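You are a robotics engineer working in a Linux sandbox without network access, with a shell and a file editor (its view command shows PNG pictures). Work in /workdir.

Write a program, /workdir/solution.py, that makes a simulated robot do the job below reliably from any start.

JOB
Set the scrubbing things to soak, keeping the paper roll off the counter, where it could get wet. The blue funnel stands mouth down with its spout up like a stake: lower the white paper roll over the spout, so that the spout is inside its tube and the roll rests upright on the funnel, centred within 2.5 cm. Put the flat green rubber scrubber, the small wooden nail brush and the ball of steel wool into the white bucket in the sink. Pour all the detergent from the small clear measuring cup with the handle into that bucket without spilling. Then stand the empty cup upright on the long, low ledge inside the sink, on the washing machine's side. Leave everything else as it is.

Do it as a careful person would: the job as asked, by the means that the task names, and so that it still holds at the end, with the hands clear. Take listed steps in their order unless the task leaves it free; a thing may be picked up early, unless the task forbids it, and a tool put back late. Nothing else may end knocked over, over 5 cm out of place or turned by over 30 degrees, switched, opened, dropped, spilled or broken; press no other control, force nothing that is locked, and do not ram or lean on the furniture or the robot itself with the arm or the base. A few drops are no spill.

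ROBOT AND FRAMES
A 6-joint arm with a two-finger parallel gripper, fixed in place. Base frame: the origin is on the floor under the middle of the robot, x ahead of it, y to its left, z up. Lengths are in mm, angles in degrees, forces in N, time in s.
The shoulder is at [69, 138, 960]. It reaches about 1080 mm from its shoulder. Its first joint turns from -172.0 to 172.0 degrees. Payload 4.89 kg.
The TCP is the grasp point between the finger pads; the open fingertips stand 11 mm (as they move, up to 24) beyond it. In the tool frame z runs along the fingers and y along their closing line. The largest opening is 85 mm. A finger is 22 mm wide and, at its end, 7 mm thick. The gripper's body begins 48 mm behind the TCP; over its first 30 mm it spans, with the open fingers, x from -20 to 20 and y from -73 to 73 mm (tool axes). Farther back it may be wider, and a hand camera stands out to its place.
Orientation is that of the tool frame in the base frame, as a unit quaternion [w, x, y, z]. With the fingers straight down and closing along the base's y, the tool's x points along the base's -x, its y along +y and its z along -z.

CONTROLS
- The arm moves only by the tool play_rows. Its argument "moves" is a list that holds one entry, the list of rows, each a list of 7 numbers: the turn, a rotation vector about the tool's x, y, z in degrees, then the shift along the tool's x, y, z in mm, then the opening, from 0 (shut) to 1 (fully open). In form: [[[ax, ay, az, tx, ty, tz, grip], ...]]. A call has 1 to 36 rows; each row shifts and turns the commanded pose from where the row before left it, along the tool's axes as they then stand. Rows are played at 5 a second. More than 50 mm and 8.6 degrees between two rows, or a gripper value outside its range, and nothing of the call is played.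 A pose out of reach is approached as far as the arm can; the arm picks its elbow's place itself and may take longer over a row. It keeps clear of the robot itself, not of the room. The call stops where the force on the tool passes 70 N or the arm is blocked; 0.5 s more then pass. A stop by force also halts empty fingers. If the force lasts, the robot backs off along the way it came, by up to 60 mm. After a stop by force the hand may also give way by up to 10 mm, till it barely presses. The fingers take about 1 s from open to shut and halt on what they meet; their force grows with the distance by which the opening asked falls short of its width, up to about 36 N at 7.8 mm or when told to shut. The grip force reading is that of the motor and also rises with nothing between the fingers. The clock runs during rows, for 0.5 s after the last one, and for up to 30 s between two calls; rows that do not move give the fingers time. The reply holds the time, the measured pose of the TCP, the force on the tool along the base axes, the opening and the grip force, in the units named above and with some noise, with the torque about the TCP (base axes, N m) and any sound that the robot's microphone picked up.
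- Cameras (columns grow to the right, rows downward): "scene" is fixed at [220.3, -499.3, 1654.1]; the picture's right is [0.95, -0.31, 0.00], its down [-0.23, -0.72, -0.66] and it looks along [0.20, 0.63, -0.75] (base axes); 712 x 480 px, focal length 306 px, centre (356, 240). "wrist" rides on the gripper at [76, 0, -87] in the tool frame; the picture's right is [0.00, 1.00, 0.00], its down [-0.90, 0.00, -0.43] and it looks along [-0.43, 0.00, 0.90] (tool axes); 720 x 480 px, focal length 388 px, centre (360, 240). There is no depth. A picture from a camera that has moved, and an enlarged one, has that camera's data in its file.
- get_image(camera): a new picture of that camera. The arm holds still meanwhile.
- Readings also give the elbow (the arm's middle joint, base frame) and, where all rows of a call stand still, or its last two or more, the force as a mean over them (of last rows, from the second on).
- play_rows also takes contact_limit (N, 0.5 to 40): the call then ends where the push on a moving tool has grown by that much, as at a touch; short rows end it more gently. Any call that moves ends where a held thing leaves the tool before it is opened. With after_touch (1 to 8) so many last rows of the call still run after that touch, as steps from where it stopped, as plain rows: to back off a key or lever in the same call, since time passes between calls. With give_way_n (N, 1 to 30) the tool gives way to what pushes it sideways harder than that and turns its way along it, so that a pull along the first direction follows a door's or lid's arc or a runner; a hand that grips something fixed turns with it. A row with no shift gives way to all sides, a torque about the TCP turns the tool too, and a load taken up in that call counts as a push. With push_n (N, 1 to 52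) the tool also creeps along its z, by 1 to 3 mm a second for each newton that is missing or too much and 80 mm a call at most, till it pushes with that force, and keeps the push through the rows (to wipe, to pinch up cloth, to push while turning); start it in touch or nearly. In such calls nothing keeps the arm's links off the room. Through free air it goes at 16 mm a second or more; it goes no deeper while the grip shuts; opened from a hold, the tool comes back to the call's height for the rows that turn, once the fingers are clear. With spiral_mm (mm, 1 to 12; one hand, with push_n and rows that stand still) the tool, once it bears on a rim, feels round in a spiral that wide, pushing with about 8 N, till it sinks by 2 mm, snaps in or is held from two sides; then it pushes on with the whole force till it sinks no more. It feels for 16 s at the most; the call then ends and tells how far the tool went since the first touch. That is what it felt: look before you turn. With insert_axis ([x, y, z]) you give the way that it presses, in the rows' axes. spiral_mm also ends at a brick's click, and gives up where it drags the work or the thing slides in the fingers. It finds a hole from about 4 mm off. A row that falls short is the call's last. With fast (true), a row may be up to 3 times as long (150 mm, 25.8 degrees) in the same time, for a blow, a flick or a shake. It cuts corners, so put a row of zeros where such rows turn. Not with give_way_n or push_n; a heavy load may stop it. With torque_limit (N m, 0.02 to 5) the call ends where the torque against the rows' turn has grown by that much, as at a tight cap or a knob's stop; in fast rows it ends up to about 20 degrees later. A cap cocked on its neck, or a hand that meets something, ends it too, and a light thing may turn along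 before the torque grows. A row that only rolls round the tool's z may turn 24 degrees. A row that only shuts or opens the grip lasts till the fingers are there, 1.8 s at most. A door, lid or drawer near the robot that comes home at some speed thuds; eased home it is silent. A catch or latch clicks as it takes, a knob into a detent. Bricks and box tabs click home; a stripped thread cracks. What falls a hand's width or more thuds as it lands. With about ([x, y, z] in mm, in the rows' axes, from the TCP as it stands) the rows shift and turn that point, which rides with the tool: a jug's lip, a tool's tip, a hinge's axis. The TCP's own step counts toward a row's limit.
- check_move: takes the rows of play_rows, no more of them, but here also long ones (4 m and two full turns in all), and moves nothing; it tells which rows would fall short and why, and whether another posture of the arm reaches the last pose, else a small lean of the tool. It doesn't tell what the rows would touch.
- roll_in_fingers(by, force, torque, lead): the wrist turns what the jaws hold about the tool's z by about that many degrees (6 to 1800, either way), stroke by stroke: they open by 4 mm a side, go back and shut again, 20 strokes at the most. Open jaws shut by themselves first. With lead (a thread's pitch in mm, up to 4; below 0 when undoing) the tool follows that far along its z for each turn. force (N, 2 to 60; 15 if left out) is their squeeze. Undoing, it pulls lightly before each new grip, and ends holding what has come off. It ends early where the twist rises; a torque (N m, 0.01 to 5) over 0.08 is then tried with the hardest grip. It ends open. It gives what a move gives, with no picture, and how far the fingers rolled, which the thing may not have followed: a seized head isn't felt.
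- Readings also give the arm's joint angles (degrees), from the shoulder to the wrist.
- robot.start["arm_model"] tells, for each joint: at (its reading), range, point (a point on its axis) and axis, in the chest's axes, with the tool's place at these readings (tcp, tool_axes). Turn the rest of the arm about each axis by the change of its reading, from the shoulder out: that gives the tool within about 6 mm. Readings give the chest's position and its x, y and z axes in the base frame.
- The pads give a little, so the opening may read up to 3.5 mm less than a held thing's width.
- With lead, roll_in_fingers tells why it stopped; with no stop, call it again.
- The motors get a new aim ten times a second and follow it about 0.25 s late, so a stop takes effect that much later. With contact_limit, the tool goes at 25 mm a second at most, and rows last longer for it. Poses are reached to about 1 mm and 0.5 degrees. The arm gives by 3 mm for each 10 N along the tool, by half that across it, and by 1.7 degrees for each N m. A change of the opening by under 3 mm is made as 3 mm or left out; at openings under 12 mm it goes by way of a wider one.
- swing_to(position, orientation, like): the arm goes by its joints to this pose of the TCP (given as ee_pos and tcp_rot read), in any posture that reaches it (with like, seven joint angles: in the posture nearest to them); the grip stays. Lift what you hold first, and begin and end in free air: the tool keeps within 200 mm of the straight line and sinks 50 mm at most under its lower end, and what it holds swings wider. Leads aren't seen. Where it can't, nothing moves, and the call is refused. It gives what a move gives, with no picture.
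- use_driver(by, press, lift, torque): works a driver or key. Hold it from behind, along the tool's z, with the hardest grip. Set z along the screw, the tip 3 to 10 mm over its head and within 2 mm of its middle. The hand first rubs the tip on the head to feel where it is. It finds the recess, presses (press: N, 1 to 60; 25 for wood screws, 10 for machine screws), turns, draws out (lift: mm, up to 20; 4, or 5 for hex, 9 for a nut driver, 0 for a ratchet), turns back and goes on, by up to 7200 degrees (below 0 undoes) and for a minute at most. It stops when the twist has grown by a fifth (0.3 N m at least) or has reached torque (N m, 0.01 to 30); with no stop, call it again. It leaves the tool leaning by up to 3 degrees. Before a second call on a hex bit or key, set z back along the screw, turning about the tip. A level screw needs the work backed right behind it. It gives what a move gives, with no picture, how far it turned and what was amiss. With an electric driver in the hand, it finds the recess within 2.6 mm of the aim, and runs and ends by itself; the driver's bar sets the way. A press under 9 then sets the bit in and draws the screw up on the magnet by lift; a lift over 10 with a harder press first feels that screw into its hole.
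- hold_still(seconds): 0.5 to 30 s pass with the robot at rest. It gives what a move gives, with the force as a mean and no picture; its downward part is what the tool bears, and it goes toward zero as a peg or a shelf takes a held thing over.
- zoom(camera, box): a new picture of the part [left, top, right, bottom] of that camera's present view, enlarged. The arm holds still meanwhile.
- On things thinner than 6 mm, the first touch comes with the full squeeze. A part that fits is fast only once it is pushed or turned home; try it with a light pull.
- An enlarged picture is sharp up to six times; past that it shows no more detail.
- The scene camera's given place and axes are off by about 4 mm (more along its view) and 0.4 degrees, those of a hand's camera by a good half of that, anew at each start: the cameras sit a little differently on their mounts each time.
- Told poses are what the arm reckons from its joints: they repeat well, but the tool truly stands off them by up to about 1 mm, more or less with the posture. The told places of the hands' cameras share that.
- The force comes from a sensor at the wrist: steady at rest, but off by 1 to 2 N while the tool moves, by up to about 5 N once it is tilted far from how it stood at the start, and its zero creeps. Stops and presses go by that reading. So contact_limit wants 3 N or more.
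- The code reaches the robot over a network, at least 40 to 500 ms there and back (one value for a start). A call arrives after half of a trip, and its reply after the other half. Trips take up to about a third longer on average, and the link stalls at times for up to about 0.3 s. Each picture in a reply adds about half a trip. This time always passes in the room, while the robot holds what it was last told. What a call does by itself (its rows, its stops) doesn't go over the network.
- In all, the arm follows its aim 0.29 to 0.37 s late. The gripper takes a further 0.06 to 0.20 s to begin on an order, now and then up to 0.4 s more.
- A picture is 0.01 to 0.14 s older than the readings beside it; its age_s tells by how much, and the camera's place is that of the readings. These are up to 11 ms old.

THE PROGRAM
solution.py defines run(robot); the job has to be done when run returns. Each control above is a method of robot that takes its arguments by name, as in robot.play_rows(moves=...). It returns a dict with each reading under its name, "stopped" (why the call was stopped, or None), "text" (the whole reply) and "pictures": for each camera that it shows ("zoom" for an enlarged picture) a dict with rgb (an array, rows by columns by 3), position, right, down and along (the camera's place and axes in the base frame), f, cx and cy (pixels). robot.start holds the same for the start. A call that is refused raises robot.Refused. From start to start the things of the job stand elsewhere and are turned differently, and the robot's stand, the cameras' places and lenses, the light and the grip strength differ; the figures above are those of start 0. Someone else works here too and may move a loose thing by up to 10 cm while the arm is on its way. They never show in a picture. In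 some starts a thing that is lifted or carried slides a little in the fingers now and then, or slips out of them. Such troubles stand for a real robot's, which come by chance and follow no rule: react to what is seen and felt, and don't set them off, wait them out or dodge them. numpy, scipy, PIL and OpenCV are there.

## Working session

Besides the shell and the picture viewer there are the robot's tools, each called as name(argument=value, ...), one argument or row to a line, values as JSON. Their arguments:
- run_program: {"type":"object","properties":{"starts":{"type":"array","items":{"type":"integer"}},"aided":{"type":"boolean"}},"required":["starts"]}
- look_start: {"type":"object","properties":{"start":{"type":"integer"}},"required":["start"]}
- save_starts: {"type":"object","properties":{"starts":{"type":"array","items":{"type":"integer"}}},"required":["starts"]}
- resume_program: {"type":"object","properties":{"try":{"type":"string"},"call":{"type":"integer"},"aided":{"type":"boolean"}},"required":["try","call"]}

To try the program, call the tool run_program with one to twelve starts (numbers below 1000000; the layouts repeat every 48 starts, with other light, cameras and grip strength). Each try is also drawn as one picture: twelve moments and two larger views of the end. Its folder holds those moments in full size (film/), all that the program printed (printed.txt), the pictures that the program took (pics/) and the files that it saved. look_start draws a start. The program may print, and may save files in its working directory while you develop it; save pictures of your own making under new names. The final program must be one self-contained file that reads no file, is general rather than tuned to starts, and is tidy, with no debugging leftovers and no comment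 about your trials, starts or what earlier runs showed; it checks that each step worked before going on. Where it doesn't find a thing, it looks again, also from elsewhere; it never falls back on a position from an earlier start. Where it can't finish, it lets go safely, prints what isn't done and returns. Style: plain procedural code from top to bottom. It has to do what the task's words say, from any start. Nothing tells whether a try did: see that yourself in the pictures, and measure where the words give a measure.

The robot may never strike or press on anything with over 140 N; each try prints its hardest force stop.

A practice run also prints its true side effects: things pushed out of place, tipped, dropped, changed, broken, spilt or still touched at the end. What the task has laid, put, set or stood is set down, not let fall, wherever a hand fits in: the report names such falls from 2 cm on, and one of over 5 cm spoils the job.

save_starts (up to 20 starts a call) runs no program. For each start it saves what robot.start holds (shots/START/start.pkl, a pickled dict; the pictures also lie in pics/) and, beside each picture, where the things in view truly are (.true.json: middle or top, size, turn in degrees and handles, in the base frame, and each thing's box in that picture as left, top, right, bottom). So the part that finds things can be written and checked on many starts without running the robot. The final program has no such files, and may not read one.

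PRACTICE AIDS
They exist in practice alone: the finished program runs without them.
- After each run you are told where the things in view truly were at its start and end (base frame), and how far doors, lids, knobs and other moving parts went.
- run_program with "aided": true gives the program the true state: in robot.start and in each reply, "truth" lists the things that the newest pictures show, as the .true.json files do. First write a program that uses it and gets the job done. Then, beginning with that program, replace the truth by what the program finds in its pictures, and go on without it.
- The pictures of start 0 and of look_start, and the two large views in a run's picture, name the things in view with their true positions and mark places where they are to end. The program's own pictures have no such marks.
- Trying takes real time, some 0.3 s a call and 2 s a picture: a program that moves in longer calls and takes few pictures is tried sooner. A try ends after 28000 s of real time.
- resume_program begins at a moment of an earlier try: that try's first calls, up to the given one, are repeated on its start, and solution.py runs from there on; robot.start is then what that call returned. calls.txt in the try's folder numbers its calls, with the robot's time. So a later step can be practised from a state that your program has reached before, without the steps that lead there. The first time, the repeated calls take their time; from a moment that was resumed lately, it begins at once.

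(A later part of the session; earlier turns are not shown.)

```bash
cd /workdir && cat src/80_steps.py
```

```text
# ---------------------------------------------------------------- the steps of the job

UPRIGHT = 3.5                              # how far the roll may lean
AWKWARD = 5.0                              # the cost of pouring from which the cup is turned first


def swung(grip, sideways):
    """The grip on a roll that has swung about its top, its foot moving along the closing line."""
    return shift(ROLL_HEIGHT * Z) @ turn(X, -np.degrees(sideways / ROLL_HEIGHT)) @ shift(-ROLL_HEIGHT * Z) @ grip


def funnel_ways(grip, clearance=25):
    """Ways that lower the roll over the spout, and their costs. They aim with the foot of the
    squashed tube, and put its top where it springs back to upright."""
    aim = swung(grip, -ROLL_SQUASH * inverse(grip)[1, 3] * grip[1, 1])
    poses = shift(*place(S.things["funnel"])[:2], SEAT) @ turn(Z, np.arange(0, 360, 10)) @ aim
    ways = ways_in(poses, Z, COUNTER + FUNNEL_HEIGHT + clearance - SEAT)
    return ways, rate(ways, 60.0, None, ("funnel", "roll"), least=2)


def funnel_cost(grip):
    """What it costs to put the roll on the funnel with this grip; less with reach to spare."""
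    return min(funnel_ways(grip, 45)[1].min(), 4 + funnel_ways(grip)[1].min())


def lower_roll(way):
    """Lower the roll over the spout and press it home; where it meets the tip, try a little aside."""
    closing = way[0, :3, 1] * [1, 1, 0]
    offsets = np.stack(grid((0, 15, -15, 30, -30), (0, 11, -11, 22, -22)), 1)
    for across, along in offsets[np.argsort(norm(offsets))[:15]]:
        above, *_, seat = aside = shift(along * closing + across * np.cross(Z, closing)) @ way
        if crowding(aside[:1], 60.0, S.load, ("funnel",))[0][0] < 0 and (across or along):
            continue
        glide(above, GENTLE)
        if not feel(shift(40 * Z) @ seat, step=3.0):
            if feel(shift(-25 * Z) @ seat, limit=10.0, step=2.0):
                log("roll touch", S.pose[2, 3] - way[-1, 2, 3], across, along)
                return
            glide(above, GENTLE)
            break
        log("miss", S.pose[2, 3] - way[-1, 2, 3])
        glide(above, GENTLE)
    raise Trouble("the roll did not go down onto the funnel")


def check_roll():
    """Draw the fingers out of the roll and see how it stands."""
    glide(S.pose @ shift(0, 0, -70), GENTLE)
    open_wide()
    if not notice(snap(), "roll"):
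        find("roll")
    log("roll off", place(S.things["roll"]) - place(S.things["funnel"]), tilt(S.things["roll"]))
    log_truth("roll", S.things["roll"])
    if not roll_is_seated():
        raise Trouble("the roll is not on the funnel")


def straighten_roll():
    """Take the roll's wall loosely between the fingers and guide its top to over its foot."""
    choice = roll_grips()
    ends = shift(place(S.things["roll"])) @ turn(Z, choice.spins) @ choice.grips[:, None]
    choice.bias = choice.bias[:, None] + 20 * np.isnan(joints(ends, LEEWAY)[..., 0])
    reach_for("roll", choice)
    set_opening(ROLL_WALL)
    leaning, S.things["roll"] = S.things["roll"], shift(place(S.things["roll"]))
    glide(S.things["roll"] @ inverse(leaning) @ S.pose, SLOW)
    set_opening(ROLL_WALL + 10)


def stand_roll():
    if not roll_is_seated():
        find("funnel")
    find("roll")
    if not roll_is_seated():
        take("roll", roll_grips(), funnel_cost)
        roll_has_slid()
        lower_roll(go_over("funnel", lambda: funnel_ways(S.grip), CAREFUL))
        let_go()
        S.things["roll"] = shift(*moved(S.things["roll"], [ROLL_HEIGHT * Z])[0, :2], SEAT)
        check_roll()
    for _ in range(3):
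        if tilt(S.things["roll"]) > UPRIGHT:
            straighten_roll()
            check_roll()
    S.things["berth"] = S.things["roll"]
    S.placed |= {"roll", "funnel"}
    if tilt(S.things["roll"]) > 2 * UPRIGHT:
        raise Hopeless("the roll leans on the funnel")


def pile(points, margin):
    """How high the things in the bucket may lie under each group of points (N, M, 3)."""
    height = np.zeros(len(points))
    for name in S.placed & set(SCRUBBING):
        half_x, half_y, radius, _, top = SLABS[name][0]
        u, v, _ = np.moveaxis(moved(inverse(S.things[name]), points), -1, 0)
        height += top * (rounded(u, v, half_x, half_y, radius).min(1) < margin)
    return height


def ways_to_floor(u, v, yaw, lean, sway):
    """Ways that bring the held thing to places on the bucket's floor, and their costs."""
    turns = hand(yaw, lean, sway)
    load, tips = moved(turns, S.load[:, :3]), lowest_tip(turns, S.width)
    spots = moved(S.things["bucket"], np.c_[u, v, 0 * u])
    poses = shift(spots - load.mean(1) * [1, 1, 0]) @ turns
    under = moved(poses, np.vstack([S.load[:, :3], tip_corners(S.width)]))
    height = pile(under, -8) - np.minimum(load[..., 2].min(1) - 2, tips[:, 2])
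    directions = Z - poses[:, :3, 2]
    ways = ways_in(shift(0, 0, BUCKET_FLOOR + 4 + height) @ poses, directions / norm(directions)[:, None], 350, 12)
    settling = height + load.mean(1)[:, 2] - SLABS[S.held][0][4] / 2
    bias = (settling / 15) ** 2 + (pile(under, 8) / 14) ** 2 / 2 - (S.held != "wool") * norm(np.c_[u, v]) / 100
    return ways, rate(ways, 2 * SLABS[S.held][0][1] + 10, S.load, SCRUBBING, bias, least=2)


def bucket_ways():
    """The same for a coarse choice of places and leans, and then a fine one about the best."""
    coarse = np.array(grid((-70, -35, 0, 35, 70), (-35, 0, 35), np.arange(0, 360, 30), np.arange(-24, 25, 12), (-14, 0, 14)))
    best = coarse[:, cheapest(ways_to_floor(*coarse)[1], 10)]
    fine = np.array(grid((-15, 0, 15), (-12, 0, 12), (-12, 0, 12), (-5, 0, 5), (-5, 0, 5)))
    return ways_to_floor(*np.hstack([coarse[:, :1]] + [fine + column[:, None] for column in best.T]))


def in_bucket(pose):
    x, y, z = place(inverse(S.things["bucket"]) @ pose)
    return z < BUCKET_RIM - 100 and rounded(x, y, 140, 103, 50) < 0


def soak(name):
    find(name)
    if not in_bucket(S.things[name]):
        take(name, flat_grips(name))
        way = go_over("bucket", bucket_ways, BRISK)
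        try:
            if set_down(way) > BUCKET_FLOOR + pile(moved(S.pose[None], S.load[:, :3]), 20)[0] + 26:
                raise Trouble("the hand met something above the bucket's floor")
            let_go()
        finally:
            glide(way[0])
        cam = look_into_bucket()
        notice(cam, "bucket")
        pose, score = spot(cam, name, shift(*place(S.things[name])[:2], BUCKET_FLOOR), 60)
        log(name, "in bucket", score, place(pose) - place(S.things[name]))
        if score < 0.25 or not in_bucket(pose):
            raise Trouble("the %s cannot be seen in the bucket" % name)
        keep(name, pose)
    S.placed.add(name)


def pouring_ways(grip):
    """Ways that tip the cup about the closing line over the bucket, and their costs."""
    yaw, side, height, v = grid(np.arange(0, 360, 15), (1, -1), (910, 950, 990, 1030, 1070), (-25, 0, 25))
    axis = grip[:3, 1]
    forward = np.cross(axis, Z)
    lips = side[:, None] * forward * cup_width(forward) / 2 + CUP_HEIGHT * Z
    spots = moved(S.things["bucket"], np.c_[0 * v, v, height])
    ways = (shift(spots) @ turn(Z, yaw))[:, None] @ turn(axis, side[:, None] * np.linspace(0, POUR_ANGLE, 7)) @ (shift(-lips) @ grip)[:, None]
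    away = (grip[:3, 2] @ forward) * side > -0.05              # the stream must not run toward the hand
    bias = (height - 910) / 60 + abs(v) / 50
    return ways[away], rate(ways[away], cup_width(axis), load_for("cup", grip), ("cup",), bias[away], 5, 15)


def ledge_ways(grip):
    """Ways that lower the cup upright onto the ledge, and their costs."""
    x, y, yaw = grid((0, -40, 40), (2, 8, 14), np.arange(0, 360, 15))
    ways = ways_in(shift(x, y, LEDGE + 4) @ turn(Z, yaw) @ grip, Z, 130, 6)
    overhang = np.maximum(y + np.hypot(*(CUP_FOOT * np.c_[np.sin(np.radians(yaw)), np.cos(np.radians(yaw))]).T) - 33, 0)
    opening = min(cup_width(grip[:3, 1]) + 13, OPEN)
    return ways, rate(ways, opening, load_for("cup", grip), ("cup",), overhang / 3 + abs(x) / 60 + y / 14, 2, 15)


def pouring_cost(grip):
    return pouring_ways(grip)[1].min() + ledge_ways(grip)[1].min()


def cup_askew():
    """By how much the cup has to turn for its narrow end to point at the sink."""
    return (170 - heading(S.things["cup"][:3, 0])) % 180 - 90


def turning_ways(grip):
    """Ways that turn the standing cup all or part of that, and their costs."""
    share, x, y = grid((1, 0.75, 0.5), (0, -30), (0, -15, -30, 15))
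    done = np.linspace(0, 1, 6)
    ways = (shift(np.c_[x, y, 0 * x][:, None] * done[:, None]) @ S.things["cup"]
            @ turn(Z, np.outer(share, done) * cup_askew()) @ grip)
    bias = (1 - share) * abs(cup_askew()) / 6 + np.hypot(x, y) / 30
    return ways, rate(shift(6 * Z) @ ways, cup_width(grip[:3, 1]), load_for("cup", grip), ("cup",), bias, -1)


def turn_cup():
    """Turn the cup where it stands, so that the hand can then take it by its flat sides."""
    grip = grasp("cup", cup_grips(), lambda grip: turning_ways(grip)[1].min())
    ways, cost = turning_ways(grip)
    follow([through(ways[cost.argmin()])], GENTLE)
    log("turned", cup_askew(), heading(S.things["cup"][:3, 0]), heading((S.pose @ inverse(grip))[:3, 0]), grip[0, 1], cost.min())
    S.things["cup"] = S.pose @ inverse(grip)
    set_opening(S.width + 13)
    glide(S.pose @ shift(0, 0, -70), GENTLE)
    find("cup")


def pour():
    find("cup")
    for _ in range(2):
        if abs(cup_askew()) > 20 and plan_grasp("cup", cup_grips(), pouring_cost)[1].min() > AWKWARD:
            with suppress(NoWay):
                turn_cup()
    take("cup", cup_grips(), pouring_cost)
    log("cup grip", S.grip[0, 1], 180 - tilt(S.grip))
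    path = through(go_over("bucket", lambda: pouring_ways(S.grip), CAREFUL))
    for seconds in (6, 15):
        try:
            follow([path], SLOW)
            pause(seconds)
        finally:
            reached = norm((path - S.pose)[:, :3, 2]).argmin()
            follow([path[max(reached, 1)::-1]], GENTLE)
        score = spot(snap(), "cup", S.pose @ inverse(S.grip), 8)[1]
        log("cup left", score)
        if score < 0.4:
            S.poured = True
            return
    raise Trouble("there is still detergent in the cup")


def cup_stands():
    """Whether a look from above shows the cup's mouth over its bottom where it was set down."""
    pose = shift(*place(S.things["cup"])[:2], LEDGE) @ turn(Z, heading(S.things["cup"][:3, 0]))
    points, tangents, outward = outline(36, 21.8, 20, CUP_HEIGHT)
    edges = [np.vstack(pair) for pair in zip((points, tangents, -outward), outline(29, 17, 15, 3))]
    cam = look_down_on(place(pose) + CUP_HEIGHT * Z)
    shares = [fit_edges(cam, lambda x: placed(pose @ shift(along * X) @ nudge(x), *edges), np.full(3, 8.0), (9, 5, 4), 0.03)[1]
              for along in (0, -12, 12)]
    log("cup stands", *shares)
    return max(shares) > 0.42


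def stand_cup():
    if not (S.held == "cup" and S.poured):
        raise Hopeless("the emptied cup is not in the hand")
    ways, cost = ledge_ways(S.grip)
    way = ways[go_to_best(ways, cost, CAREFUL)]
    if set_down(way) > LEDGE + 32:
        raise Trouble("the cup met something above the ledge")
    let_go()
    back_off(130, GENTLE)
    if not cup_stands():
        raise Hopeless("the cup cannot be seen upright on the ledge")


def get_clear():
    """After trouble: loosen the fingers if they hold nothing, and back away."""
    if not S.held:
        set_opening(max(S.opening, S.width + 12))
    back_off(30 if S.held else 60, GENTLE)


def attempt(step, *arguments):
    """Do a step, starting it afresh after trouble. True if it worked."""
    S.failed, S.chosen = [], []
    for _ in range(4):
        try:
            if S.held and not S.poured:
                put_back()
            step(*arguments)
            return True
        except (Trouble, S.robot.Refused) as trouble:
            print("trouble:", trouble)
            S.failed += S.chosen[-1:]
            if isinstance(trouble, Hopeless):
                break
        with suppress(Trouble, S.robot.Refused):
            get_clear()
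    return False


def withdraw():
    """Set down what is still held, where it was taken from or else straight below, and move clear."""
    with suppress(Trouble, S.robot.Refused):
        if S.held:
            put_back()
    with suppress(Trouble, S.robot.Refused):
        if S.held and feel(shift(0, 0, BUCKET_FLOOR - S.pose[2, 3]) @ S.pose):
            let_go()
            back_off(70, GENTLE)
        travel([shift(-60, 280, 1250) @ hand(90)])


def run(robot):
    if not get_bearings(robot):
        print("not done: anything, for the sink cannot be seen")
        return
    attempt(survey)
    if not attempt(stand_roll):
        print("not done: standing the roll upright on the funnel")
    left_over = [name for name in SCRUBBING if not attempt(soak, name)]
    for name in left_over:                                   # one of the others may have been in the way
        if not attempt(soak, name):
            print("not done: putting the %s into the bucket" % name)
    if not attempt(pour):
        print("not done: pouring the detergent into the bucket")
    if not attempt(stand_cup):
        print("not done: standing the empty cup on the ledge")
    withdraw()
```

```bash
cd /workdir && cat src/05_log.py src/10_head.py src/20_arm.py src/30_room.py
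```

```text
def log(*a):
    import numpy as np
    print('  .',*[np.round(x,2 if abs(x)<1.01 else 0) if isinstance(x,(float,np.floating)) else np.round(x).astype(int) if isinstance(x,np.ndarray) else x for x in a])
def log_reply(r):
    for t in r['text'].split('\n'):
        if 'leant' in t or (t.startswith('stopped') and 'as was asked' not in t) or 'sound' in t or 'heard' in t: print('  !',r['time_s'],t[:110])
def log_image(r):
    S.last=r
    t=r.get('truth'); t=t['things'] if isinstance(t,dict) else t
    S.seen=getattr(S,'seen',{})
    for k in t or []:
        n={'kitchen roll':'roll','funnel':'funnel','silicone scrubber':'scrubber','bucket':'bucket','nail brush':'brush','steel scourer':'wool','measuring cup':'cup'}.get(k['name'])
        if n:
            c=moved(inverse(S.sink),[k['centre']])[0]; o=S.seen.get(n,k['centre']); S.seen[n]=k['centre']; o=moved(inverse(S.sink),[o])[0]
            if norm(c-o)>12 and abs(c[2]-o[2])<30 and n!=S.held: log('MOVED',n,o,c)
            if n==S.held and n!='roll':
                e=S.pose@inverse(S.grip); d=moved(inverse(e),[c])[0]-[0,0,SLABS[n][-1][4]/2]
                if norm(d)>8 or abs(k['tilt']-tilt(e))>6: log('SLID',n,d,k['tilt'],tilt(e))
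    return r
def log_truth(name,*poses):
    import pickle
    t=S.last.get('truth'); t=t['things'] if isinstance(t,dict) else t
    for k in t or []:
        if k['name']=='kitchen roll':
            c=moved(inverse(S.sink),[k['centre']])[0]
            log('   true tilt',k['tilt'],'errs',*[S.pose[:3,:3].T@(moved(p,[115*Z])[0]-c)*0+inverse(poses[0])[:3,:3]@(moved(p,[115*Z])[0]-c) for p in poses],'lean',round(180-tilt(S.pose)))
            S.n=getattr(S,'n',0)+1; pickle.dump((S.last['pictures']['wrist'],k,S.sink,S.lens,S.pose,S.held,poses),open('roll%d.pkl'%S.n,'wb'))
"""Set the scrubbing things to soak, with the paper roll stood on the funnel.

Lengths are in mm, angles in degrees, forces in N; poses are 4x4 matrices. All places are
in the sink's frame, which is found from the pictures: its origin is on the floor under the
middle of the ledge, x points to the back wall, y away from the washing machine, z up.
"""
from contextlib import suppress
from itertools import islice, product
from types import SimpleNamespace

import cv2
import numpy as np
from scipy.ndimage import gaussian_filter, map_coordinates
from scipy.optimize import least_squares
from scipy.spatial.transform import Rotation

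X, Y, Z = np.eye(3)
S = SimpleNamespace()                      # what is known about the robot and the room


class Trouble(Exception):
    """A step did not work out."""


class NoWay(Trouble):
    """The arm has no clear way to where it should go; nothing has moved."""


class Hopeless(Trouble):
    """Trying the step again would not help."""


# ---------------------------------------------------------------- geometry

def turn(axis, degrees):
    """The pose(s) turned about an axis through the origin."""
    vector = np.radians(degrees)[..., None] * np.asarray(axis, float)
    pose = np.broadcast_to(np.eye(4), vector.shape[:-1] + (4, 4)).copy()
    matrices = Rotation.from_rotvec(vector.reshape(-1, 3)).as_matrix()
    pose[..., :3, :3] = matrices.reshape(vector.shape[:-1] + (3, 3))
    return pose


def shift(x, y=None, z=None):
    """The pose(s) shifted by a vector, or by its three parts."""
    vector = np.asarray(x, float) if y is None else np.stack(np.broadcast_arrays(x, y, z), -1)
    pose = np.broadcast_to(np.eye(4), vector.shape[:-1] + (4, 4)).copy()
    pose[..., :3, 3] = vector
    return pose


def place(pose):
    return pose[..., :3, 3]


def moved(pose, points):
    """Points (M, 3), given in the frame(s) `pose`, in the outer frame."""
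    return np.asarray(points, float) @ np.swapaxes(pose[..., :3, :3], -1, -2) + place(pose)[..., None, :]


def inverse(pose):
    return np.linalg.inv(pose)


def norm(vectors):
    return np.sqrt((np.asarray(vectors) ** 2).sum(-1))


def heading(vector):
    return np.degrees(np.arctan2(vector[..., 1], vector[..., 0]))


def tilt(pose):
    """How far the z axis of the pose(s) is from upright."""
    return np.degrees(np.arccos(np.clip(pose[..., 2, 2], -1, 1)))


def grid(*axes):
    """Every combination of the given values, as one flat array for each axis."""
    return [a.ravel() for a in np.meshgrid(*[np.asarray(a, float) for a in axes], indexing="ij")]


def hand(yaw, lean=0.0, sway=0.0):
    """Fingers down and closing along `yaw`, then leant about that line and swayed across it."""
    return turn(Z, np.asarray(yaw) - 90) @ turn(Y, 180 - np.asarray(lean)) @ turn(X, sway)


def outline(half_x, half_y, radius, z=0.0, count=48):
    """Points round a rounded oblong, their tangents and their outward directions."""
    a = np.linspace(0, 2 * np.pi, 361)[:-1] + 0.001
    dense = radius * np.c_[np.cos(a), np.sin(a)] + np.sign(np.c_[np.cos(a), np.sin(a)]) * [half_x - radius, half_y - radius]
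    dense = np.vstack([dense, dense[:1]])
    way = np.r_[0, np.cumsum(norm(np.diff(dense, axis=0)))]
    at = np.linspace(0, way[-1], count, endpoint=False)
    x, y, a = (np.interp(at, way, part) for part in (*dense.T, np.r_[a, a[0] + 2 * np.pi]))
    return np.c_[x, y, 0 * x + z], np.c_[-np.sin(a), np.cos(a), 0 * a], np.c_[np.cos(a), np.sin(a), 0 * a]


# ---------------------------------------------------------------- the arm

UPPER_ARM, FOREARM, SIDE_STEP, WRIST, HAND = 425.0, 392.0, 134.0, 100.0, 242.0
JOINT_LOW = np.array([-169, -94, 6, -65, 19, -174.5])
JOINT_HIGH = np.array([169, 111, 163, 272, 147, 174.5])
LEEWAY = 6.0                               # kept from these limits wherever the hand has work to do
OPEN, CAMERA_BALL = 85.0, (80, 0, -97, 22)
MAST = np.array([(-135, -180, -160, -135, -180, 560, 30),    # rods in the frame of the first joint
                 (-120, -130, 570, -95, -160, 595, 88)], float)


def joints(poses, leeway=0.0):
    """Elbow-up joint angles for tool poses; NaN where a pose is out of reach."""
    local = inverse(S.arm) @ poses
    x, z = local[..., :3, 0], local[..., :3, 2]
    wrist = place(local) - HAND * z
    with np.errstate(invalid="ignore"):
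        pan = np.arctan2(wrist[..., 1], wrist[..., 0]) - np.arcsin(SIDE_STEP / norm(wrist[..., :2]))
        ahead = np.stack([np.cos(pan), np.sin(pan), 0 * pan], -1)
        swing = np.arccos(np.clip((z * np.cross(Z, ahead)).sum(-1), -1, 1))
        pitch = np.arctan2(-(z * ahead).sum(-1), -z[..., 2])
        link = ahead * np.cos(pitch)[..., None] - Z * np.sin(pitch)[..., None]
        out, up = ((wrist - WRIST * link) * ahead).sum(-1), (wrist - WRIST * link)[..., 2]
        elbow = np.arccos((out ** 2 + up ** 2 - UPPER_ARM ** 2 - FOREARM ** 2) / (2 * UPPER_ARM * FOREARM))
        lift = np.arctan2(out, up) - np.arctan2(FOREARM * np.sin(elbow), UPPER_ARM + FOREARM * np.cos(elbow))
        roll = np.arctan2((x * np.cross(link, z)).sum(-1), -(x * link).sum(-1))
        angles = np.degrees(np.stack([pan, lift, elbow, lift + elbow - pitch, swing, roll], -1))
        angles[~((angles > JOINT_LOW + leeway) & (angles < JOINT_HIGH - leeway)).all(-1)] = np.nan
    return angles


def reachable(poses):
    return ~np.isnan(joints(poses)[..., 0])


def rod(start, end, radius, count):
    """A row of balls (x, y, z, radius)."""
    return np.c_[np.linspace(start, end, count), np.full(count, radius)]


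def tip_reach(opening):
    """How far the fingertips stand beyond the TCP."""
    return np.sqrt(57.0 ** 2 - (opening / 2 - 6) ** 2) - 33


def hand_balls(opening):
    """Balls that fill the hand in the tool's frame, and the room that each would like to have."""
    h, tip = opening / 2, tip_reach(opening)
    pads = [(x, h + y, tip - z, 0.5) for x in (0, 10.5) for y in (0.5, 7) for z in (0.5, 9, 18)]
    pads += [(5, h + 10.5, tip - z, 2.5) for z in (9, 18, 28)] + [(8, h + 4, tip - 28, 3.5)]
    links = [(8, h + 10, tip - 43, 7), (7, h + 26, tip - 48, 8), (5, 40 + 0.63 * h, -43 - 0.42 * h, 8),
             (5, 54 + 0.26 * h, -62 - 0.52 * h, 8), (13, h + 4, tip - 55, 7), (13, 9 + h / 2, -60, 7),
             (0, 24, -80, 20), (0, 48, -72, 12)]
    quarter = np.array(pads + links)
    wish = np.r_[np.full(len(pads), 4.0), np.full(len(links), 10.0)]
    body = np.array([(0, 0, -67, 20), (0, 0, -122, 42), (0, 0, -155, 41), CAMERA_BALL,
                     (52, 0, -115, 12), (-44, 0, -100, 27)])
    balls = np.vstack([quarter * [sx, sy, 1, 1] for sx in (1, -1) for sy in (1, -1)] + [body])
    balls, first = np.unique(balls, axis=0, return_index=True)
    return balls, np.r_[np.tile(wish, 4), np.full(len(body), 14.0)][first]


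LINK_BALLS = (np.vstack([rod((0, 138, 200), (0, 138, 425), 58, 4), rod((0, 10, 425), (0, 150, 425), 64, 3)]),
              rod((0, 4, 20), (0, 4, 406), 56, 11),
              np.vstack([rod((0, -20, 0), (0, 134, 0), 43, 7), rod((-24, 134, 0), (100, 134, 0), 43, 5)]),
              rod((0, 0, -268), (0, 0, -185), 42, 4))
FOREARM_BALLS = slice(len(LINK_BALLS[0]), len(LINK_BALLS[0]) + len(LINK_BALLS[1]))


def robot_balls(poses, opening, load):
    """Centres (N, M, 3), radii and wished-for room of balls that fill the arm, hand and load."""
    q = joints(poses)
    upper = S.arm @ turn(Z, q[:, 0]) @ turn(Y, q[:, 1])
    fore = upper @ shift(0, 0, UPPER_ARM) @ turn(Y, q[:, 2])
    wrist = fore @ shift(0, 0, FOREARM) @ turn(Y, -q[:, 3])
    parts = [(pose, balls, np.full(len(balls), 20.0)) for pose, balls in zip((upper, fore, wrist, poses), LINK_BALLS)]
    parts.append((poses, *hand_balls(opening)))
    if load is not None:
        parts.append((poses, load, np.full(len(load), 5.0)))
    centres = np.concatenate([moved(pose, balls[:, :3]) for pose, balls, _ in parts], 1)
    return centres, np.concatenate([b[:, 3] for _, b, _ in parts]), np.concatenate([w for _, _, w in parts])


# ---------------------------------------------------------------- the room and the things

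COUNTER, SINK_RIM, LEDGE, SINK_FLOOR, BUCKET_FLOOR, BUCKET_RIM = 914.0, 928.0, 828.0, 622.0, 627.0, 878.0
SINK_MIDDLE = np.array([74.0, 236.3])
ROLL_RADIUS, TUBE_RADIUS, ROLL_HEIGHT, FUNNEL_HEIGHT = 56.0, 20.3, 230.0, 125.0
ROLL_WALL = 45.0                           # the opening at which the fingers just clear its wall
ROLL_SQUASH = 0.19                         # the share of its width that the roll loses in the fingers
CUP_HEIGHT, CUP_MOUTH, CUP_FOOT = 86.0, (36.5, 22.5), (32.0, 19.5)
SEAT, POUR_ANGLE = 969.0, 120.0            # where the roll rests on the funnel; how far the cup is tipped
SQUEEZED = {"roll": 31.0, "scrubber": 60.0, "brush": 35.0, "wool": 42.0, "cup": 40.0}   # in the grip
SCRUBBING = ("scrubber", "brush", "wool")
FAR = 3000.0
FIXED_BOXES = np.array([                                     # x, y and z from and to
    (-251, -160, -224, FAR, 0, COUNTER), (-209, -162, -55, 528, 0, SINK_RIM),       # front of the sink
    (-251, FAR, -224, -45, 0, COUNTER), (-251, FAR, 515, FAR, 0, COUNTER),          # counter beside it
    (220, 353, 140, 510, 0, SINK_RIM), (305, 353, -45, 510, 0, SINK_RIM),           # tap deck and back rim
    (340, FAR, -224, FAR, 0, COUNTER), (195, FAR, -224, 150, 0, LEDGE + 3),
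    (-251, FAR, -224, 35, 0, LEDGE), (-251, FAR, -224, FAR, 0, SINK_FLOOR),
    (380, FAR, -224, FAR, 0, 1016), (-251, FAR, 688, FAR, 0, 1016),                 # splashbacks
    (400, FAR, -FAR, FAR, 0, FAR), (-FAR, FAR, 708, FAR, 0, FAR),                   # walls
    (33, 95, 673, FAR, 1186, 1246), (24, 104, 698, FAR, 1105, 1240),                # night light and outlet
    (-700, -120, 672, FAR, 1220, FAR),                                              # picture frame
    (-700, FAR, -FAR, -254, 0, 940), (-80, FAR, -FAR, -258, 0, 1105),               # washing machine
    (250, 305, 256, 420, 0, 945)], float)                                           # base of the tap
FIXED_RODS = np.array([                                      # two ends and a radius
    (276, 339, 945, 270, 335, 1008, 16), (270, 335, 1008, 240, 314, 1036, 16),      # spout
    (240, 314, 1036, 180, 274, 1040, 16), (180, 274, 1040, 148, 251, 1014, 18),
    (276, 390, 945, 276, 390, 968, 25), (273, 392, 993, 273, 450, 996, 10),         # tap handles
    (277, 288, 945, 277, 288, 968, 25), (277, 286, 993, 282, 224, 996, 10),
    (162, 19, 830, 162, 19, 935, 22), (190, 19, 830, 190, 19, 935, 22),             # soap bottles
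    (176, 19, 935, 170, 19, 975, 24), (251, 53, 830, 246, 53, 968, 36)], float)
HANDLE_LINE = np.array([(0, -140, 872), (112, -140, 884), (175, -86, 888), (180, 0, 889),
                        (175, 86, 888), (112, 140, 884), (0, 140, 872)], float)     # the bucket's handle

# Each loose thing as a stack of slabs in its own frame (origin under its middle):
# half length, half width, corner radius, bottom, top.
SLABS = {"roll": [(56, 56, 56, 0, ROLL_HEIGHT)],
         "funnel": [(57.5, 57.5, 57.5, 0, 30), (38, 38, 38, 30, 55), (12, 12, 12, 55, FUNNEL_HEIGHT)],
         "scrubber": [(46, 33, 28, 0, 14)],
         "brush": [(47.5, 18, 10, 0, 34)],
         "wool": [(37, 37, 37, 0, 35)],
         "cup": [(34.5, 21.3, 20, 0, 43), (36.5, 22.5, 21, 43, CUP_HEIGHT)],
         "unseen": [(320, 90, 10, 0, ROLL_HEIGHT)],          # where the roll may be until it is found
         "berth": [(76, 76, 76, 0, ROLL_HEIGHT + 20)]}       # kept free round the roll on the funnel


def meet(*distances):
    """Distance to the common part of solids whose faces are square to one another."""
    outside = np.sqrt(sum(np.maximum(d, 0) ** 2 for d in distances))
    return outside + np.minimum(np.maximum.reduce(distances), 0)


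def rounded(x, y, half_x, half_y, radius):
    return meet(abs(x) - half_x + radius, abs(y) - half_y + radius) - radius


def rod_distance(points, start, end, radius):
    span = end - start
    along = np.clip((points - start) @ span / (span @ span), 0, 1)
    return norm(points - start - along[:, None] * span) - radius


def room_distance(points, without=()):
    """Distance from points (M, 3) to the nearest surface; below zero inside something."""
    x, y, z = points.T
    side = abs(y - SINK_MIDDLE[1]) + 0.0004 * (x - SINK_MIDDLE[0]) ** 2
    best = meet(np.maximum(275.5 - 0.09 * np.maximum(911 - z, 0) - side, side - 312), abs(x - 72) - 281, z - SINK_RIM)
    for x0, x1, y0, y1, _, z1 in FIXED_BOXES[FIXED_BOXES[:, 4] == 0]:
        best = np.minimum(best, meet(np.maximum(x0 - x, x - x1), np.maximum(y0 - y, y - y1), z - z1))
    for x0, x1, y0, y1, z0, z1 in FIXED_BOXES[FIXED_BOXES[:, 4] > 0]:
        best = np.minimum(best, meet(np.maximum(x0 - x, x - x1), y0 - y, np.maximum(z0 - z, z - z1)))
    for row in MAST:
        best = np.minimum(best, rod_distance(points, *moved(S.arm, row[:6].reshape(2, 3)), row[6]))
    low = np.flatnonzero(z < 1140)
    rods = [(r[:3], r[3:6], r[6]) for r in FIXED_RODS]
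    if "bucket" in S.things:
        line = moved(S.things["bucket"], HANDLE_LINE)
        rods += [(a, b, 17) for a, b in zip(line, line[1:])]
        u, v, w = moved(inverse(S.things["bucket"]), points[low]).T
        rise = np.clip((w - BUCKET_FLOOR) / (BUCKET_RIM - BUCKET_FLOOR), 0, 1)
        wall = rounded(u, v, 137 + 42 * rise, 101 + 21 * rise, 50 + 48 * rise)
        shell = np.minimum(meet(abs(wall) - 5, w - BUCKET_RIM - 2), meet(wall, w - BUCKET_FLOOR))
        best[low] = np.minimum(best[low], shell)
    best[low] = np.minimum.reduce([best[low]] + [rod_distance(points[low], *r) for r in rods])
    for name in SLABS.keys() & S.things.keys() - set(without):
        u, v, w = moved(inverse(S.things[name]), points).T
        for half_x, half_y, radius, bottom, top in SLABS[name]:
            best = np.minimum(best, meet(rounded(u, v, half_x, half_y, radius), np.maximum(bottom - w, w - top)))
    return best


def crowding(poses, opening, load=None, without=(), spare=0.0):
    """For tool poses of any shape: the least gap to the room, and a cost for too little room."""
    flat = poses.reshape(-1, 4, 4)
    gap, cost = np.full(len(flat), -FAR), np.full(len(flat), np.inf)
    usable = np.flatnonzero(reachable(flat))
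    for first in range(0, len(usable), 200):
        part = usable[first:first + 200]
        centres, radii, wish = robot_balls(flat[part], opening, load)
        gaps = room_distance(centres.reshape(-1, 3), without).reshape(len(part), -1) - radii
        lens = moved(flat[part], [CAMERA_BALL[:3]])
        gaps[:, FOREARM_BALLS] = np.minimum(gaps[:, FOREARM_BALLS], norm(centres[:, FOREARM_BALLS] - lens) - 75)
        gap[part] = gaps.min(1)
        want = np.maximum(1 - gaps / (wish + spare), 0) ** 2
        cost[part] = 10 * want.max(1) + 0.2 * want.sum(1)
    return gap.reshape(poses.shape[:-2]), cost.reshape(poses.shape[:-2])
```

```bash
cd /workdir && cat src/40_move.py src/50_see.py
```

```text
# ---------------------------------------------------------------- moving

BRISK, CAREFUL, GENTLE, SLOW = (45.0, 8.0), (28.0, 6.0), (12.0, 4.0), (8.0, 2.5)    # mm and degrees for each row
HUBS = np.array(list(product((-40, -170), (240, 80, 400), (1080, 1180, 1290))), float)


def note(reply):
    """Keep the readings of a reply."""
    w, x, y, z = reply["tcp_rot"]
    pose = shift(reply["ee_pos"])
    pose[:3, :3] = Rotation.from_quat([x, y, z, w]).as_matrix()
    S.pose = inverse(S.sink) @ pose
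    S.width = reply["gripper_width"]
    log_reply(reply)
    return reply


def between(start, end, shares, laps=0):
    """Poses on the straight way. The turn about the vertical, with `laps` full turns added,
    is kept apart from the rest, so that a held thing which is upright at both ends stays so."""
    shares = np.asarray(shares, float)
    _, _, z, w = Rotation.from_matrix(end[:3, :3] @ start[:3, :3].T).as_quat(canonical=True)
    yaw = 2 * np.degrees(np.arctan2(z, w))
    rest = Rotation.from_matrix((turn(Z, -yaw) @ end)[:3, :3] @ start[:3, :3].T).as_rotvec()
    poses = turn(Z, (yaw + 360 * laps) * shares) @ turn(rest, np.degrees(shares)) @ start
    poses[:, :3, 3] = place(start) + shares[:, None] * (place(end) - place(start))
    return poses


def steps(path):
    """The shift and the turn from each pose of a path to the next, in the tool's own axes."""
    relative = inverse(path[:-1]) @ path[1:]
    return place(relative), np.degrees(Rotation.from_matrix(relative[:, :3, :3]).as_rotvec())


def leg(start, end, laps=0):
    """The straight way as a path of closely spaced poses."""
    shifts, turns = steps(between(start, end, np.linspace(0, 1, 9), laps))
    count = int(max(norm(shifts).sum() / 12, norm(turns).sum() / 4)) + 2
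    return between(start, end, np.linspace(0, 1, count), laps)


def through(way):
    """The path that goes straight from each pose of a way to the next."""
    return np.concatenate([leg(a, b)[:-1] for a, b in zip(way, way[1:])] + [way[-1:]])


def timed(path, pace):
    """Poses along a path, one for each row, that start and stop softly."""
    shifts, turns = steps(path)
    work = np.r_[0, np.cumsum(np.maximum(norm(shifts) / pace[0], norm(turns) / pace[1]) + 1e-6)]
    for count in range(2, 1000):
        speed = np.minimum(np.minimum(np.arange(count) + 1, count - np.arange(count)) / 3, 1)
        if speed.sum() >= work[-1]:
            break
    index = np.interp(np.cumsum(speed) / speed.sum() * work[-1], work, np.arange(len(path)))
    whole = np.minimum(index.astype(int), len(path) - 2)
    return np.array([between(path[i], path[i + 1], [share])[0] for i, share in zip(whole, index - whole)])


def rows_for(poses):
    shifts, turns = steps(np.concatenate([S.pose[None], poses]))
    return np.c_[turns, shifts, np.full(len(poses), S.opening / OPEN)].tolist()


def play(poses, **options):
    """One call that takes the tool through these poses."""
    reply = note(S.robot.play_rows(moves=[rows_for(poses)], **options))
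    if S.held and reply["stopped"]:
        pause(0.6)
    if S.held and S.width < 0.5 * SQUEEZED[S.held]:
        name, (x, y, _) = S.held, place(S.pose @ inverse(S.grip))
        on_spout = name == "roll" and norm(place(S.things["funnel"])[:2] - [x, y]) < 40
        S.things[name], S.held, S.load = shift(x, y, SEAT if on_spout else COUNTER), None, None
        raise Trouble("the %s slipped out of the fingers" % name)
    return reply


def follow(paths, pace):
    """Play paths one after the other, in as few calls as they fit into."""
    calls = [[]]
    for path in paths:
        pieces = min(len(timed(path, pace)) // 30 + 1, len(path) - 1)
        cuts = np.linspace(0, len(path) - 1, pieces + 1).round().astype(int)
        for a, b in zip(cuts, cuts[1:]):
            poses = list(timed(path[a:b + 1], pace))
            if len(calls[-1]) + len(poses) > 35:
                calls.append([])
            calls[-1] += poses
    for poses in filter(None, calls):
        reply = play(np.array(poses + poses[-1:]))
        if reply["stopped"] or norm(place(S.pose) - place(poses[-1])) > 12:
            raise Trouble("a move was cut short: %s" % (reply["stopped"] or "the arm did not get there"))


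def glide(goal, pace=CAREFUL):
    """Move straight to a pose."""
    follow([leg(S.pose, goal)], pace)


def feel(goal, limit=4.0, step=4.0):
    """Move slowly and straight to a pose, or until something is touched. True at a touch."""
    while True:
        count = int(norm(place(goal) - place(S.pose)) / step) + 1
        stopped = play(between(S.pose, goal, np.arange(1, count + 1) / count)[:36], contact_limit=limit)["stopped"]
        if stopped and "arm was blocked" in stopped:
            raise Trouble("the arm met something")
        if stopped or count <= 36:
            return bool(stopped)


def set_opening(opening):
    S.opening = float(np.clip(opening, 0, OPEN))
    note(S.robot.play_rows(moves=[[[0, 0, 0, 0, 0, 0, S.opening / OPEN]]]))
    return S.width


def pause(seconds):
    return note(S.robot.hold_still(seconds=seconds))


def unbroken(paths, leeway=0.0):
    """Whether the arm can follow each path (..., N, 4, 4) without a jump of a joint."""
    with np.errstate(invalid="ignore"):
        return (abs(np.diff(joints(paths, leeway), axis=-2)) < 60).all((-1, -2))


def steeper(pose, degrees):
    """The pose with the fingers pointing nearer to straight down by that much at most."""
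    axis = np.cross(Z, pose[:3, 2])
    return pose @ turn(pose[:3, :3].T @ axis / (norm(axis) + 1e-9), min(degrees, 180 - tilt(pose)))


def routes(start, goal, opening, load):
    """Short ways with room around them, each as a list of paths, the best first. In the later
    ones the hand leans less for a while, so that the wrist can turn under the forearm."""
    p, q = place(start), place(goal)
    corners = [(p, q)] + [(np.r_[p[:2], max(p[2], z)], np.r_[q[:2], max(q[2], z)]) for z in (1050, 1130, 1220, 1300)]
    corners += [(p + a * (hub - p), q + b * (hub - q)) for hub in HUBS for a, b in product((0, 0.4, 1), repeat=2) if a or b]
    corners = [(a, b, degrees) for a, b in corners for degrees in (0, 20)]
    corners.sort(key=lambda c: norm(c[0] - p) + norm(c[1] - c[0]) + norm(q - c[1]) + 30 * c[2])
    spin = np.nan_to_num(joints(goal)[5] - joints(start)[5])
    laps = min((0, 1, -1), key=lambda n: abs(np.unwrap(
        heading(between(start, goal, np.linspace(0, 1, 40), n)[:, :3, 1]), period=360)[[0, -1]] @ [-1, 1] + spin))
    end_gap, end_cost = crowding(np.array([start, goal]), opening, load, spare=15)
    end_gap, end_cost = end_gap[np.isfinite(end_cost)].min(initial=FAR), end_cost[np.isfinite(end_cost)].max(initial=0)
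    tighter = []
    for a, b, degrees in corners:
        stops = [start, shift(a - p) @ steeper(start, degrees), shift(b - q) @ steeper(goal, degrees), goal]
        paths = [leg(stops[0], stops[1]), leg(stops[1], stops[2], laps), leg(stops[2], stops[3])]
        way = np.concatenate(paths)
        if not unbroken(way[reachable(way).argmax() if reachable(way)[:6].any() else 0:]):
            continue
        gap, cost = crowding(way[reachable(way)], opening, load, spare=15)
        if gap.min() >= min(8, end_gap - 1):
            tighter.append((cost.max() + 0.01 * len(way), [path for path in paths if norm((path[-1] - path[0]).ravel()) > 0.01]))
            if cost.max() <= end_cost + 0.05:
                yield tighter.pop(np.argmin([entry[0] for entry in tighter]))[1]
    yield from (paths for _, paths in sorted(tighter, key=lambda entry: entry[0]))


def arm_agrees(path):
    """Whether the arm, which keeps clear of its own body, would follow a path all the way."""
    poses = path[np.linspace(0, len(path) - 1, min(len(path), 36)).round().astype(int)]
    with suppress(S.robot.Refused):
        reply = S.robot.check_move(moves=[rows_for(poses)])
        if "would fall short" in reply: log(reply["text"])
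        return "would fall short" not in reply
    return True


def travel(way, pace=BRISK):
    """Move to the first pose of a way, by a route that is clear of the room."""
    for paths in islice(routes(S.pose, way[0], max(S.width, S.opening), S.load), 3):
        if arm_agrees(np.concatenate(paths + [way])):
            return follow(paths, pace)
    raise NoWay("no clear way")


def ways_in(poses, directions, length, count=5):
    """Straight ways (N, count, 4, 4) that come to the poses from `length` along `directions`."""
    return shift(np.asarray(directions)[..., None, :] * np.linspace(length, 0, count)[:, None]) @ poses[:, None]


def back_off(length, pace=CAREFUL):
    """Leave a tight place upward or backward, whichever has more room."""
    directions = np.array([Z, Z - S.pose[:3, 2], -S.pose[:3, 2], 2 * Z - S.pose[:3, 2] + X * -0.8])
    for share in (1, 0.6, 0.3):
        ways = ways_in(np.array([S.pose] * len(directions)), directions / norm(directions)[:, None], share * length, 9)
        cost = crowding(ways[:, :-1], max(S.width, S.opening), S.load)[1].sum(1) + 0.3 * np.arange(len(ways))
        if np.isfinite(cost.min()):
            return glide(ways[cost.argmin(), 0], pace)
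    glide(shift(0.3 * length * directions[1] / norm(directions[1])) @ S.pose, pace)


def open_wide():
    """Open the empty hand fully, after backing off if there is no room for that."""
    if S.opening < OPEN and not S.held:
        if crowding(S.pose[None], OPEN)[0][0] < 3:
            back_off(50)
        set_opening(OPEN)


# ---------------------------------------------------------------- seeing

SINK_SCORE = 0.5                           # how well the rim must show for the sink to count as found


def camera(picture, name):
    """A picture with its colour cast taken out and its camera's pose in the sink's frame."""
    pose = shift(picture["position"])
    pose[:3, :3] = Rotation.from_matrix(np.array([picture[k] for k in ("right", "down", "along")]).T).as_matrix()
    rgb = picture["rgb"].astype(np.float32)
    sample = rgb[::4, ::4].reshape(-1, 3) + 1
    greyish = sample[(sample.min(1) > 40) & (sample.max(1) < 250) & (sample.max(1) < 1.45 * sample.min(1))]
    if len(greyish) > 200:
        rgb /= np.median(greyish / greyish.mean(1, keepdims=True), 0)
    return SimpleNamespace(pose=inverse(S.sink) @ pose @ S.lens[name], on_wrist=name == "wrist", rgb=rgb,
                           light=np.log(rgb.mean(2) + 15), f=picture["f"], centre=np.array([picture["cx"], picture["cy"]]))


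def slopes(camera_pose, points):
    """Where points appear for a focal length of one: right and down from the camera's axis."""
    local = moved(inverse(camera_pose), points)
    return local[..., :2] / np.maximum(local[..., 2:], 1e-3)


def project(cam, points):
    return cam.centre + cam.f * slopes(cam.pose, points)


def behind_fingers(slope):
    return (slope[..., 1] > 0.11) & (abs(slope[..., 0]) > 0.3)


def in_view(cam, points):
    return in_frame(cam, project(cam, points)) & ~(cam.on_wrist & behind_fingers(slopes(cam.pose, points)))


def in_frame(cam, pixels):
    return ((pixels > 2) & (pixels < np.array(cam.rgb.shape[1::-1]) - 2)).all(-1)


def sample(image, pixels):
    return map_coordinates(image, [pixels[..., 1] - 0.5, pixels[..., 0] - 0.5], order=1, mode="nearest")


def snap(name="wrist"):
    return camera(log_image(S.robot.get_image(camera=name))["pictures"][name], name)


def top_view(cam, z, low, high, step):
    """The picture laid flat on the level z: colours, places, and which of them are in view."""
    xs, ys = np.arange(low[0], high[0], step), np.arange(low[1], high[1], step)
    points = np.stack(np.broadcast_arrays(xs[:, None], ys[None, :], z), -1)
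    pixels = (project(cam, points) - 0.5).clip(-1e4, 1e4).astype(np.float32)
    pixels_per_step = step * cam.f / norm(points.mean((0, 1)) - place(cam.pose))
    smooth = cv2.GaussianBlur(cam.rgb, (0, 0), max(0.4 * pixels_per_step, 0.5))
    flat = cv2.remap(smooth, pixels[..., 0], pixels[..., 1], cv2.INTER_LINEAR, borderMode=cv2.BORDER_REPLICATE)
    return flat, points, in_view(cam, points)


def edge_normals(cam, points, tangents, outward):
    """For points on edges: their pixels and the directions square to the edges in the picture."""
    pixels = project(cam, points)
    normals = (project(cam, points + 0.01 * tangents) - pixels)[:, ::-1] * [1, -1]
    normals *= np.where(((project(cam, points + 0.01 * outward) - pixels) * normals).sum(1) < 0, -1, 1)[:, None]
    return pixels, normals / np.maximum(norm(normals), 1e-12)[:, None]


def fit_edges(cam, model, spread, reaches, least_step, masked=True):
    """Fit a model to a picture's steps in brightness. model(x) gives edge points, their tangents
    and the directions toward their brighter side; x starts at zero and is expected within
    `spread`. Returns x and the share of the points in view that lie on such a step."""
    x = np.zeros(len(spread))
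    for reach in reaches:                                    # mm to either side of the edge
        points, tangents, rising = model(x)
        pixels, normals = edge_normals(cam, points, tangents, rising)
        scale = cam.f / norm(points.mean(0) - place(cam.pose))
        blur = max(0.7, 0.1 * reach * scale)
        offsets = np.arange(-reach * scale, reach * scale + 0.1, blur / 3)
        probes = pixels[:, None] + offsets[:, None] * normals[:, None]
        smooth = gaussian_filter(cam.light, blur)
        rise = sample(smooth, probes + blur * normals[:, None]) - sample(smooth, probes - blur * normals[:, None])
        targets = probes[np.arange(len(points)), rise.argmax(1)]
        seen = in_view(cam, points) | (not masked)
        found = seen & (rise.max(1) > least_step)

        def misses(v):
            return ((project(cam, model(v)[0]) - targets) * normals).sum(1) / blur

        def residuals(v):                                    # stray edges count less the farther off they are
            miss = misses(v)[found]
            return np.r_[np.sign(miss) * np.sqrt(np.log1p(miss ** 2)), v / spread]

        x = least_squares(residuals, x, x_scale=spread).x
    return x, (found & (abs(misses(x)) < 2)).sum() / max(seen.sum(), 0.3 * len(seen))


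def nudge(x):
    """The pose that shifts by x[0], x[1] and turns by x[2] about the vertical."""
    return shift(x[0], x[1], 0) @ turn(Z, x[2])


def placed(pose, points, *directions):
    return (moved(pose, points), *[d @ pose[:3, :3].T for d in directions])


def finger_edges():
    """The outline of the open finger pads as the wrist camera sees it, in the tool's frame."""
    lines = [((9.8, 43.3, 9.7), (9.8, 48.4, 9.7), Z), ((6.8, 41.8, 9.7), (-5.8, 41.8, 9.7), -Y),
             ((-9.8, 42.1, 4.7), (-9.8, 42.1, -23.5), -Y), ((9.8, 49.9, 8.2), (9.8, 49.9, 3.7), Y),
             ((-9.8, 42.5, -26.5), (-9.8, 44.8, -26.5), -Z)]
    rows = [np.array([point, np.subtract(b, a), out]) * [1, side, 1]
            for a, b, out in lines for side in (1, -1) for point in np.linspace(a, b, 6)]
    return np.swapaxes(rows, 0, 1)


def calibrate(cam):
    """Correct the wrist camera's place on its mount by where the open fingers appear."""
    edges = placed(inverse(cam.pose) @ S.pose, *finger_edges())
    own = SimpleNamespace(**{**vars(cam), "pose": np.eye(4)})
    pixels, normals = edge_normals(own, *edges)
    offsets = np.stack(grid(np.arange(-7, 7.1, 0.4), np.arange(-7, 7.1, 0.4), np.arange(-9, 9.1, 1.5)), 1)
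    pixels = project(own, edges[0] + offsets[:, None])
    rise = sample(cam.light, pixels + 1.5 * normals) - sample(cam.light, pixels - 1.5 * normals)
    rough = shift(offsets[rise.clip(-0.3, 0.5).sum(1).argmax()])

    def error(x):
        return rough @ shift(x[:3]) @ turn(X, x[3]) @ turn(Y, x[4]) @ turn(Z, x[5])

    x, share = fit_edges(own, lambda x: placed(error(x), *edges), np.repeat([3, 0.12], 3), (1.2, 0.7), 0.08, False)
    if share > 0.6:
        S.lens["wrist"], cam.pose = S.lens["wrist"] @ inverse(error(x)), cam.pose @ inverse(error(x))
    S.mount = inverse(S.pose) @ cam.pose


def sink_edges():
    """Edges of the sink's white rim: points, tangents and the directions toward the rim."""
    rows = []
    for x in np.linspace(-190, 330, 36):
        half, slope = 314 - 0.0004 * (x - SINK_MIDDLE[0]) ** 2, -0.0008 * (x - SINK_MIDDLE[0])
        rows += [[(x, SINK_MIDDLE[1] + s * half, 926), (1, s * slope, 0), -s * Y] for s in (1, -1) if x < 230 or s < 0]
    for y in np.linspace(0, 470, 24):
        rows += [[(-205.3 - 0.0095 * y, y, 926), Y, X], [(-165 - 0.0055 * y, y, 926), Y, -X], [(353, y, 926), Y, -X]]
    return np.swapaxes(np.array(rows, float), 0, 1)


def move_sink(correction, cams):
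    """Take the sink to stand at `correction` in the frame used so far."""
    back = inverse(correction)
    S.sink, S.arm, S.pose = S.sink @ correction, back @ S.arm, back @ S.pose
    S.things = {name: back @ pose for name, pose in S.things.items()}
    for cam in cams:
        cam.pose = back @ cam.pose


def search_sink(cams):
    """Find the sink anywhere before the robot by the outline of its rim."""
    step, field = 5.0, 0
    for cam in cams:
        flat, points, seen = top_view(cam, 926, place(S.arm)[:2] - 1400, place(S.arm)[:2] + 1400, step)
        slope = np.stack(np.gradient(gaussian_filter(np.log(flat.mean(2) + 15), 1.0)), -1)
        field = field + slope / (norm(slope)[..., None] + 0.03) * cv2.erode(seen.astype(np.uint8), np.ones((5, 5)))[..., None]
    best, edges = (-np.inf, None), sink_edges()
    for yaw in np.arange(-180, 180, 2.0):
        rim, _, inward = placed(turn(Z, yaw), *edges)
        middle = moved(turn(Z, yaw), [[620, -240, 0]])[0] + place(S.arm)
        corner = ((middle[:2] - points[0, 0, :2]) / step).astype(int) - 60
        cells = (rim[:, :2] / step).round().astype(int) + corner
        if cells.min() < 0 or cells.max() + 120 > len(points):
            continue
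        score = sum(field[i:i + 120, j:j + 120] @ d[:2] for (i, j), d in zip(cells, inward))
        i, j = np.unravel_index(score.argmax(), score.shape)
        if score[i, j] > best[0]:
            best = score[i, j], nudge([*(points[0, 0, :2] + step * (corner + [i, j])), yaw])
    move_sink(best[1], cams)
    return best[0] / len(edges[0])


def sink_offset(cam):
    """Where a picture shows the sink in the frame used so far."""
    edges = sink_edges()
    x, share = fit_edges(cam, lambda x: placed(nudge(x), *edges), np.array([10, 10, 2.0]), (14, 7, 4), 0.03)
    return nudge(x * (share > 0.45))


def view_poses(points, eyes):
    """Tool poses that put the wrist camera at one of `eyes` and show `points`, the best first."""
    yaw, lean, sway = grid(np.arange(0, 360, 15), np.arange(-60, 21, 10), (-20, 0, 20))
    turns, eyes = hand(yaw, lean, sway), np.asarray(eyes, float)
    slope = slopes(shift(eyes[:, None] - place(turns @ S.mount)) @ turns @ S.mount, points)
    missed = 1 - ((abs(slope) < [0.85, 0.56]).all(-1) & ~behind_fingers(abs(slope) * [1.1, 0] + slope * [0, 1] + [0, 0.02])).mean(-1)
    poses = shift(eyes[:, None] - place(turns @ S.mount)) @ turns
    way = abs(joints(poses, LEEWAY) - np.nan_to_num(joints(S.pose))).max(-1)
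    cost = np.nan_to_num(10 * missed + way / 200 + 0.4 * np.arange(len(eyes))[:, None], nan=np.inf).ravel()
    order = np.argsort(cost)[:400]
    poses = poses.reshape(-1, 4, 4)[order]
    gap, crowded = crowding(poses, OPEN, spare=20)
    return poses[[i for i in np.argsort(cost[order] + crowded) if gap[i] > 15]]


def look_at(points, eyes):
    """Bring the wrist camera to where it shows `points` and take a picture."""
    open_wide()
    for pose in view_poses(points, eyes)[:8]:
        with suppress(NoWay):
            travel([pose])
            return snap()
    raise NoWay("no place to look from")


def patch(low, high, z):
    return np.stack(grid(np.linspace(low[0], high[0], 5), np.linspace(low[1], high[1], 5), [z]), 1)


def get_bearings(robot):
    """Calibrate the wrist camera and find the sink."""
    start = robot.start
    S.robot, S.sink, S.lens = robot, np.eye(4), {"scene": np.eye(4), "wrist": np.eye(4)}
    S.opening, S.held, S.load, S.things, S.placed, S.poured = OPEN, None, None, {}, set(), False
    S.arm = shift(start["chest position"] + np.array(start["arm_model"]["point"][0]) @ np.array(start["chest axes"]))
    S.arm[:3, :3] = np.array(start["chest axes"]).T
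    note(start)
    cams = [camera(start["pictures"][name], name) for name in ("scene", "wrist")]
    for _ in range(3):
        calibrate(cams[1])
        if search_sink(cams) > SINK_SCORE:
            S.things["unseen"] = shift(60, -150, COUNTER)
            return True
        glide(shift(40 * Z) @ S.pose @ turn(Z, 50))
        cams = [snap("scene"), snap("wrist")]
    return False
```

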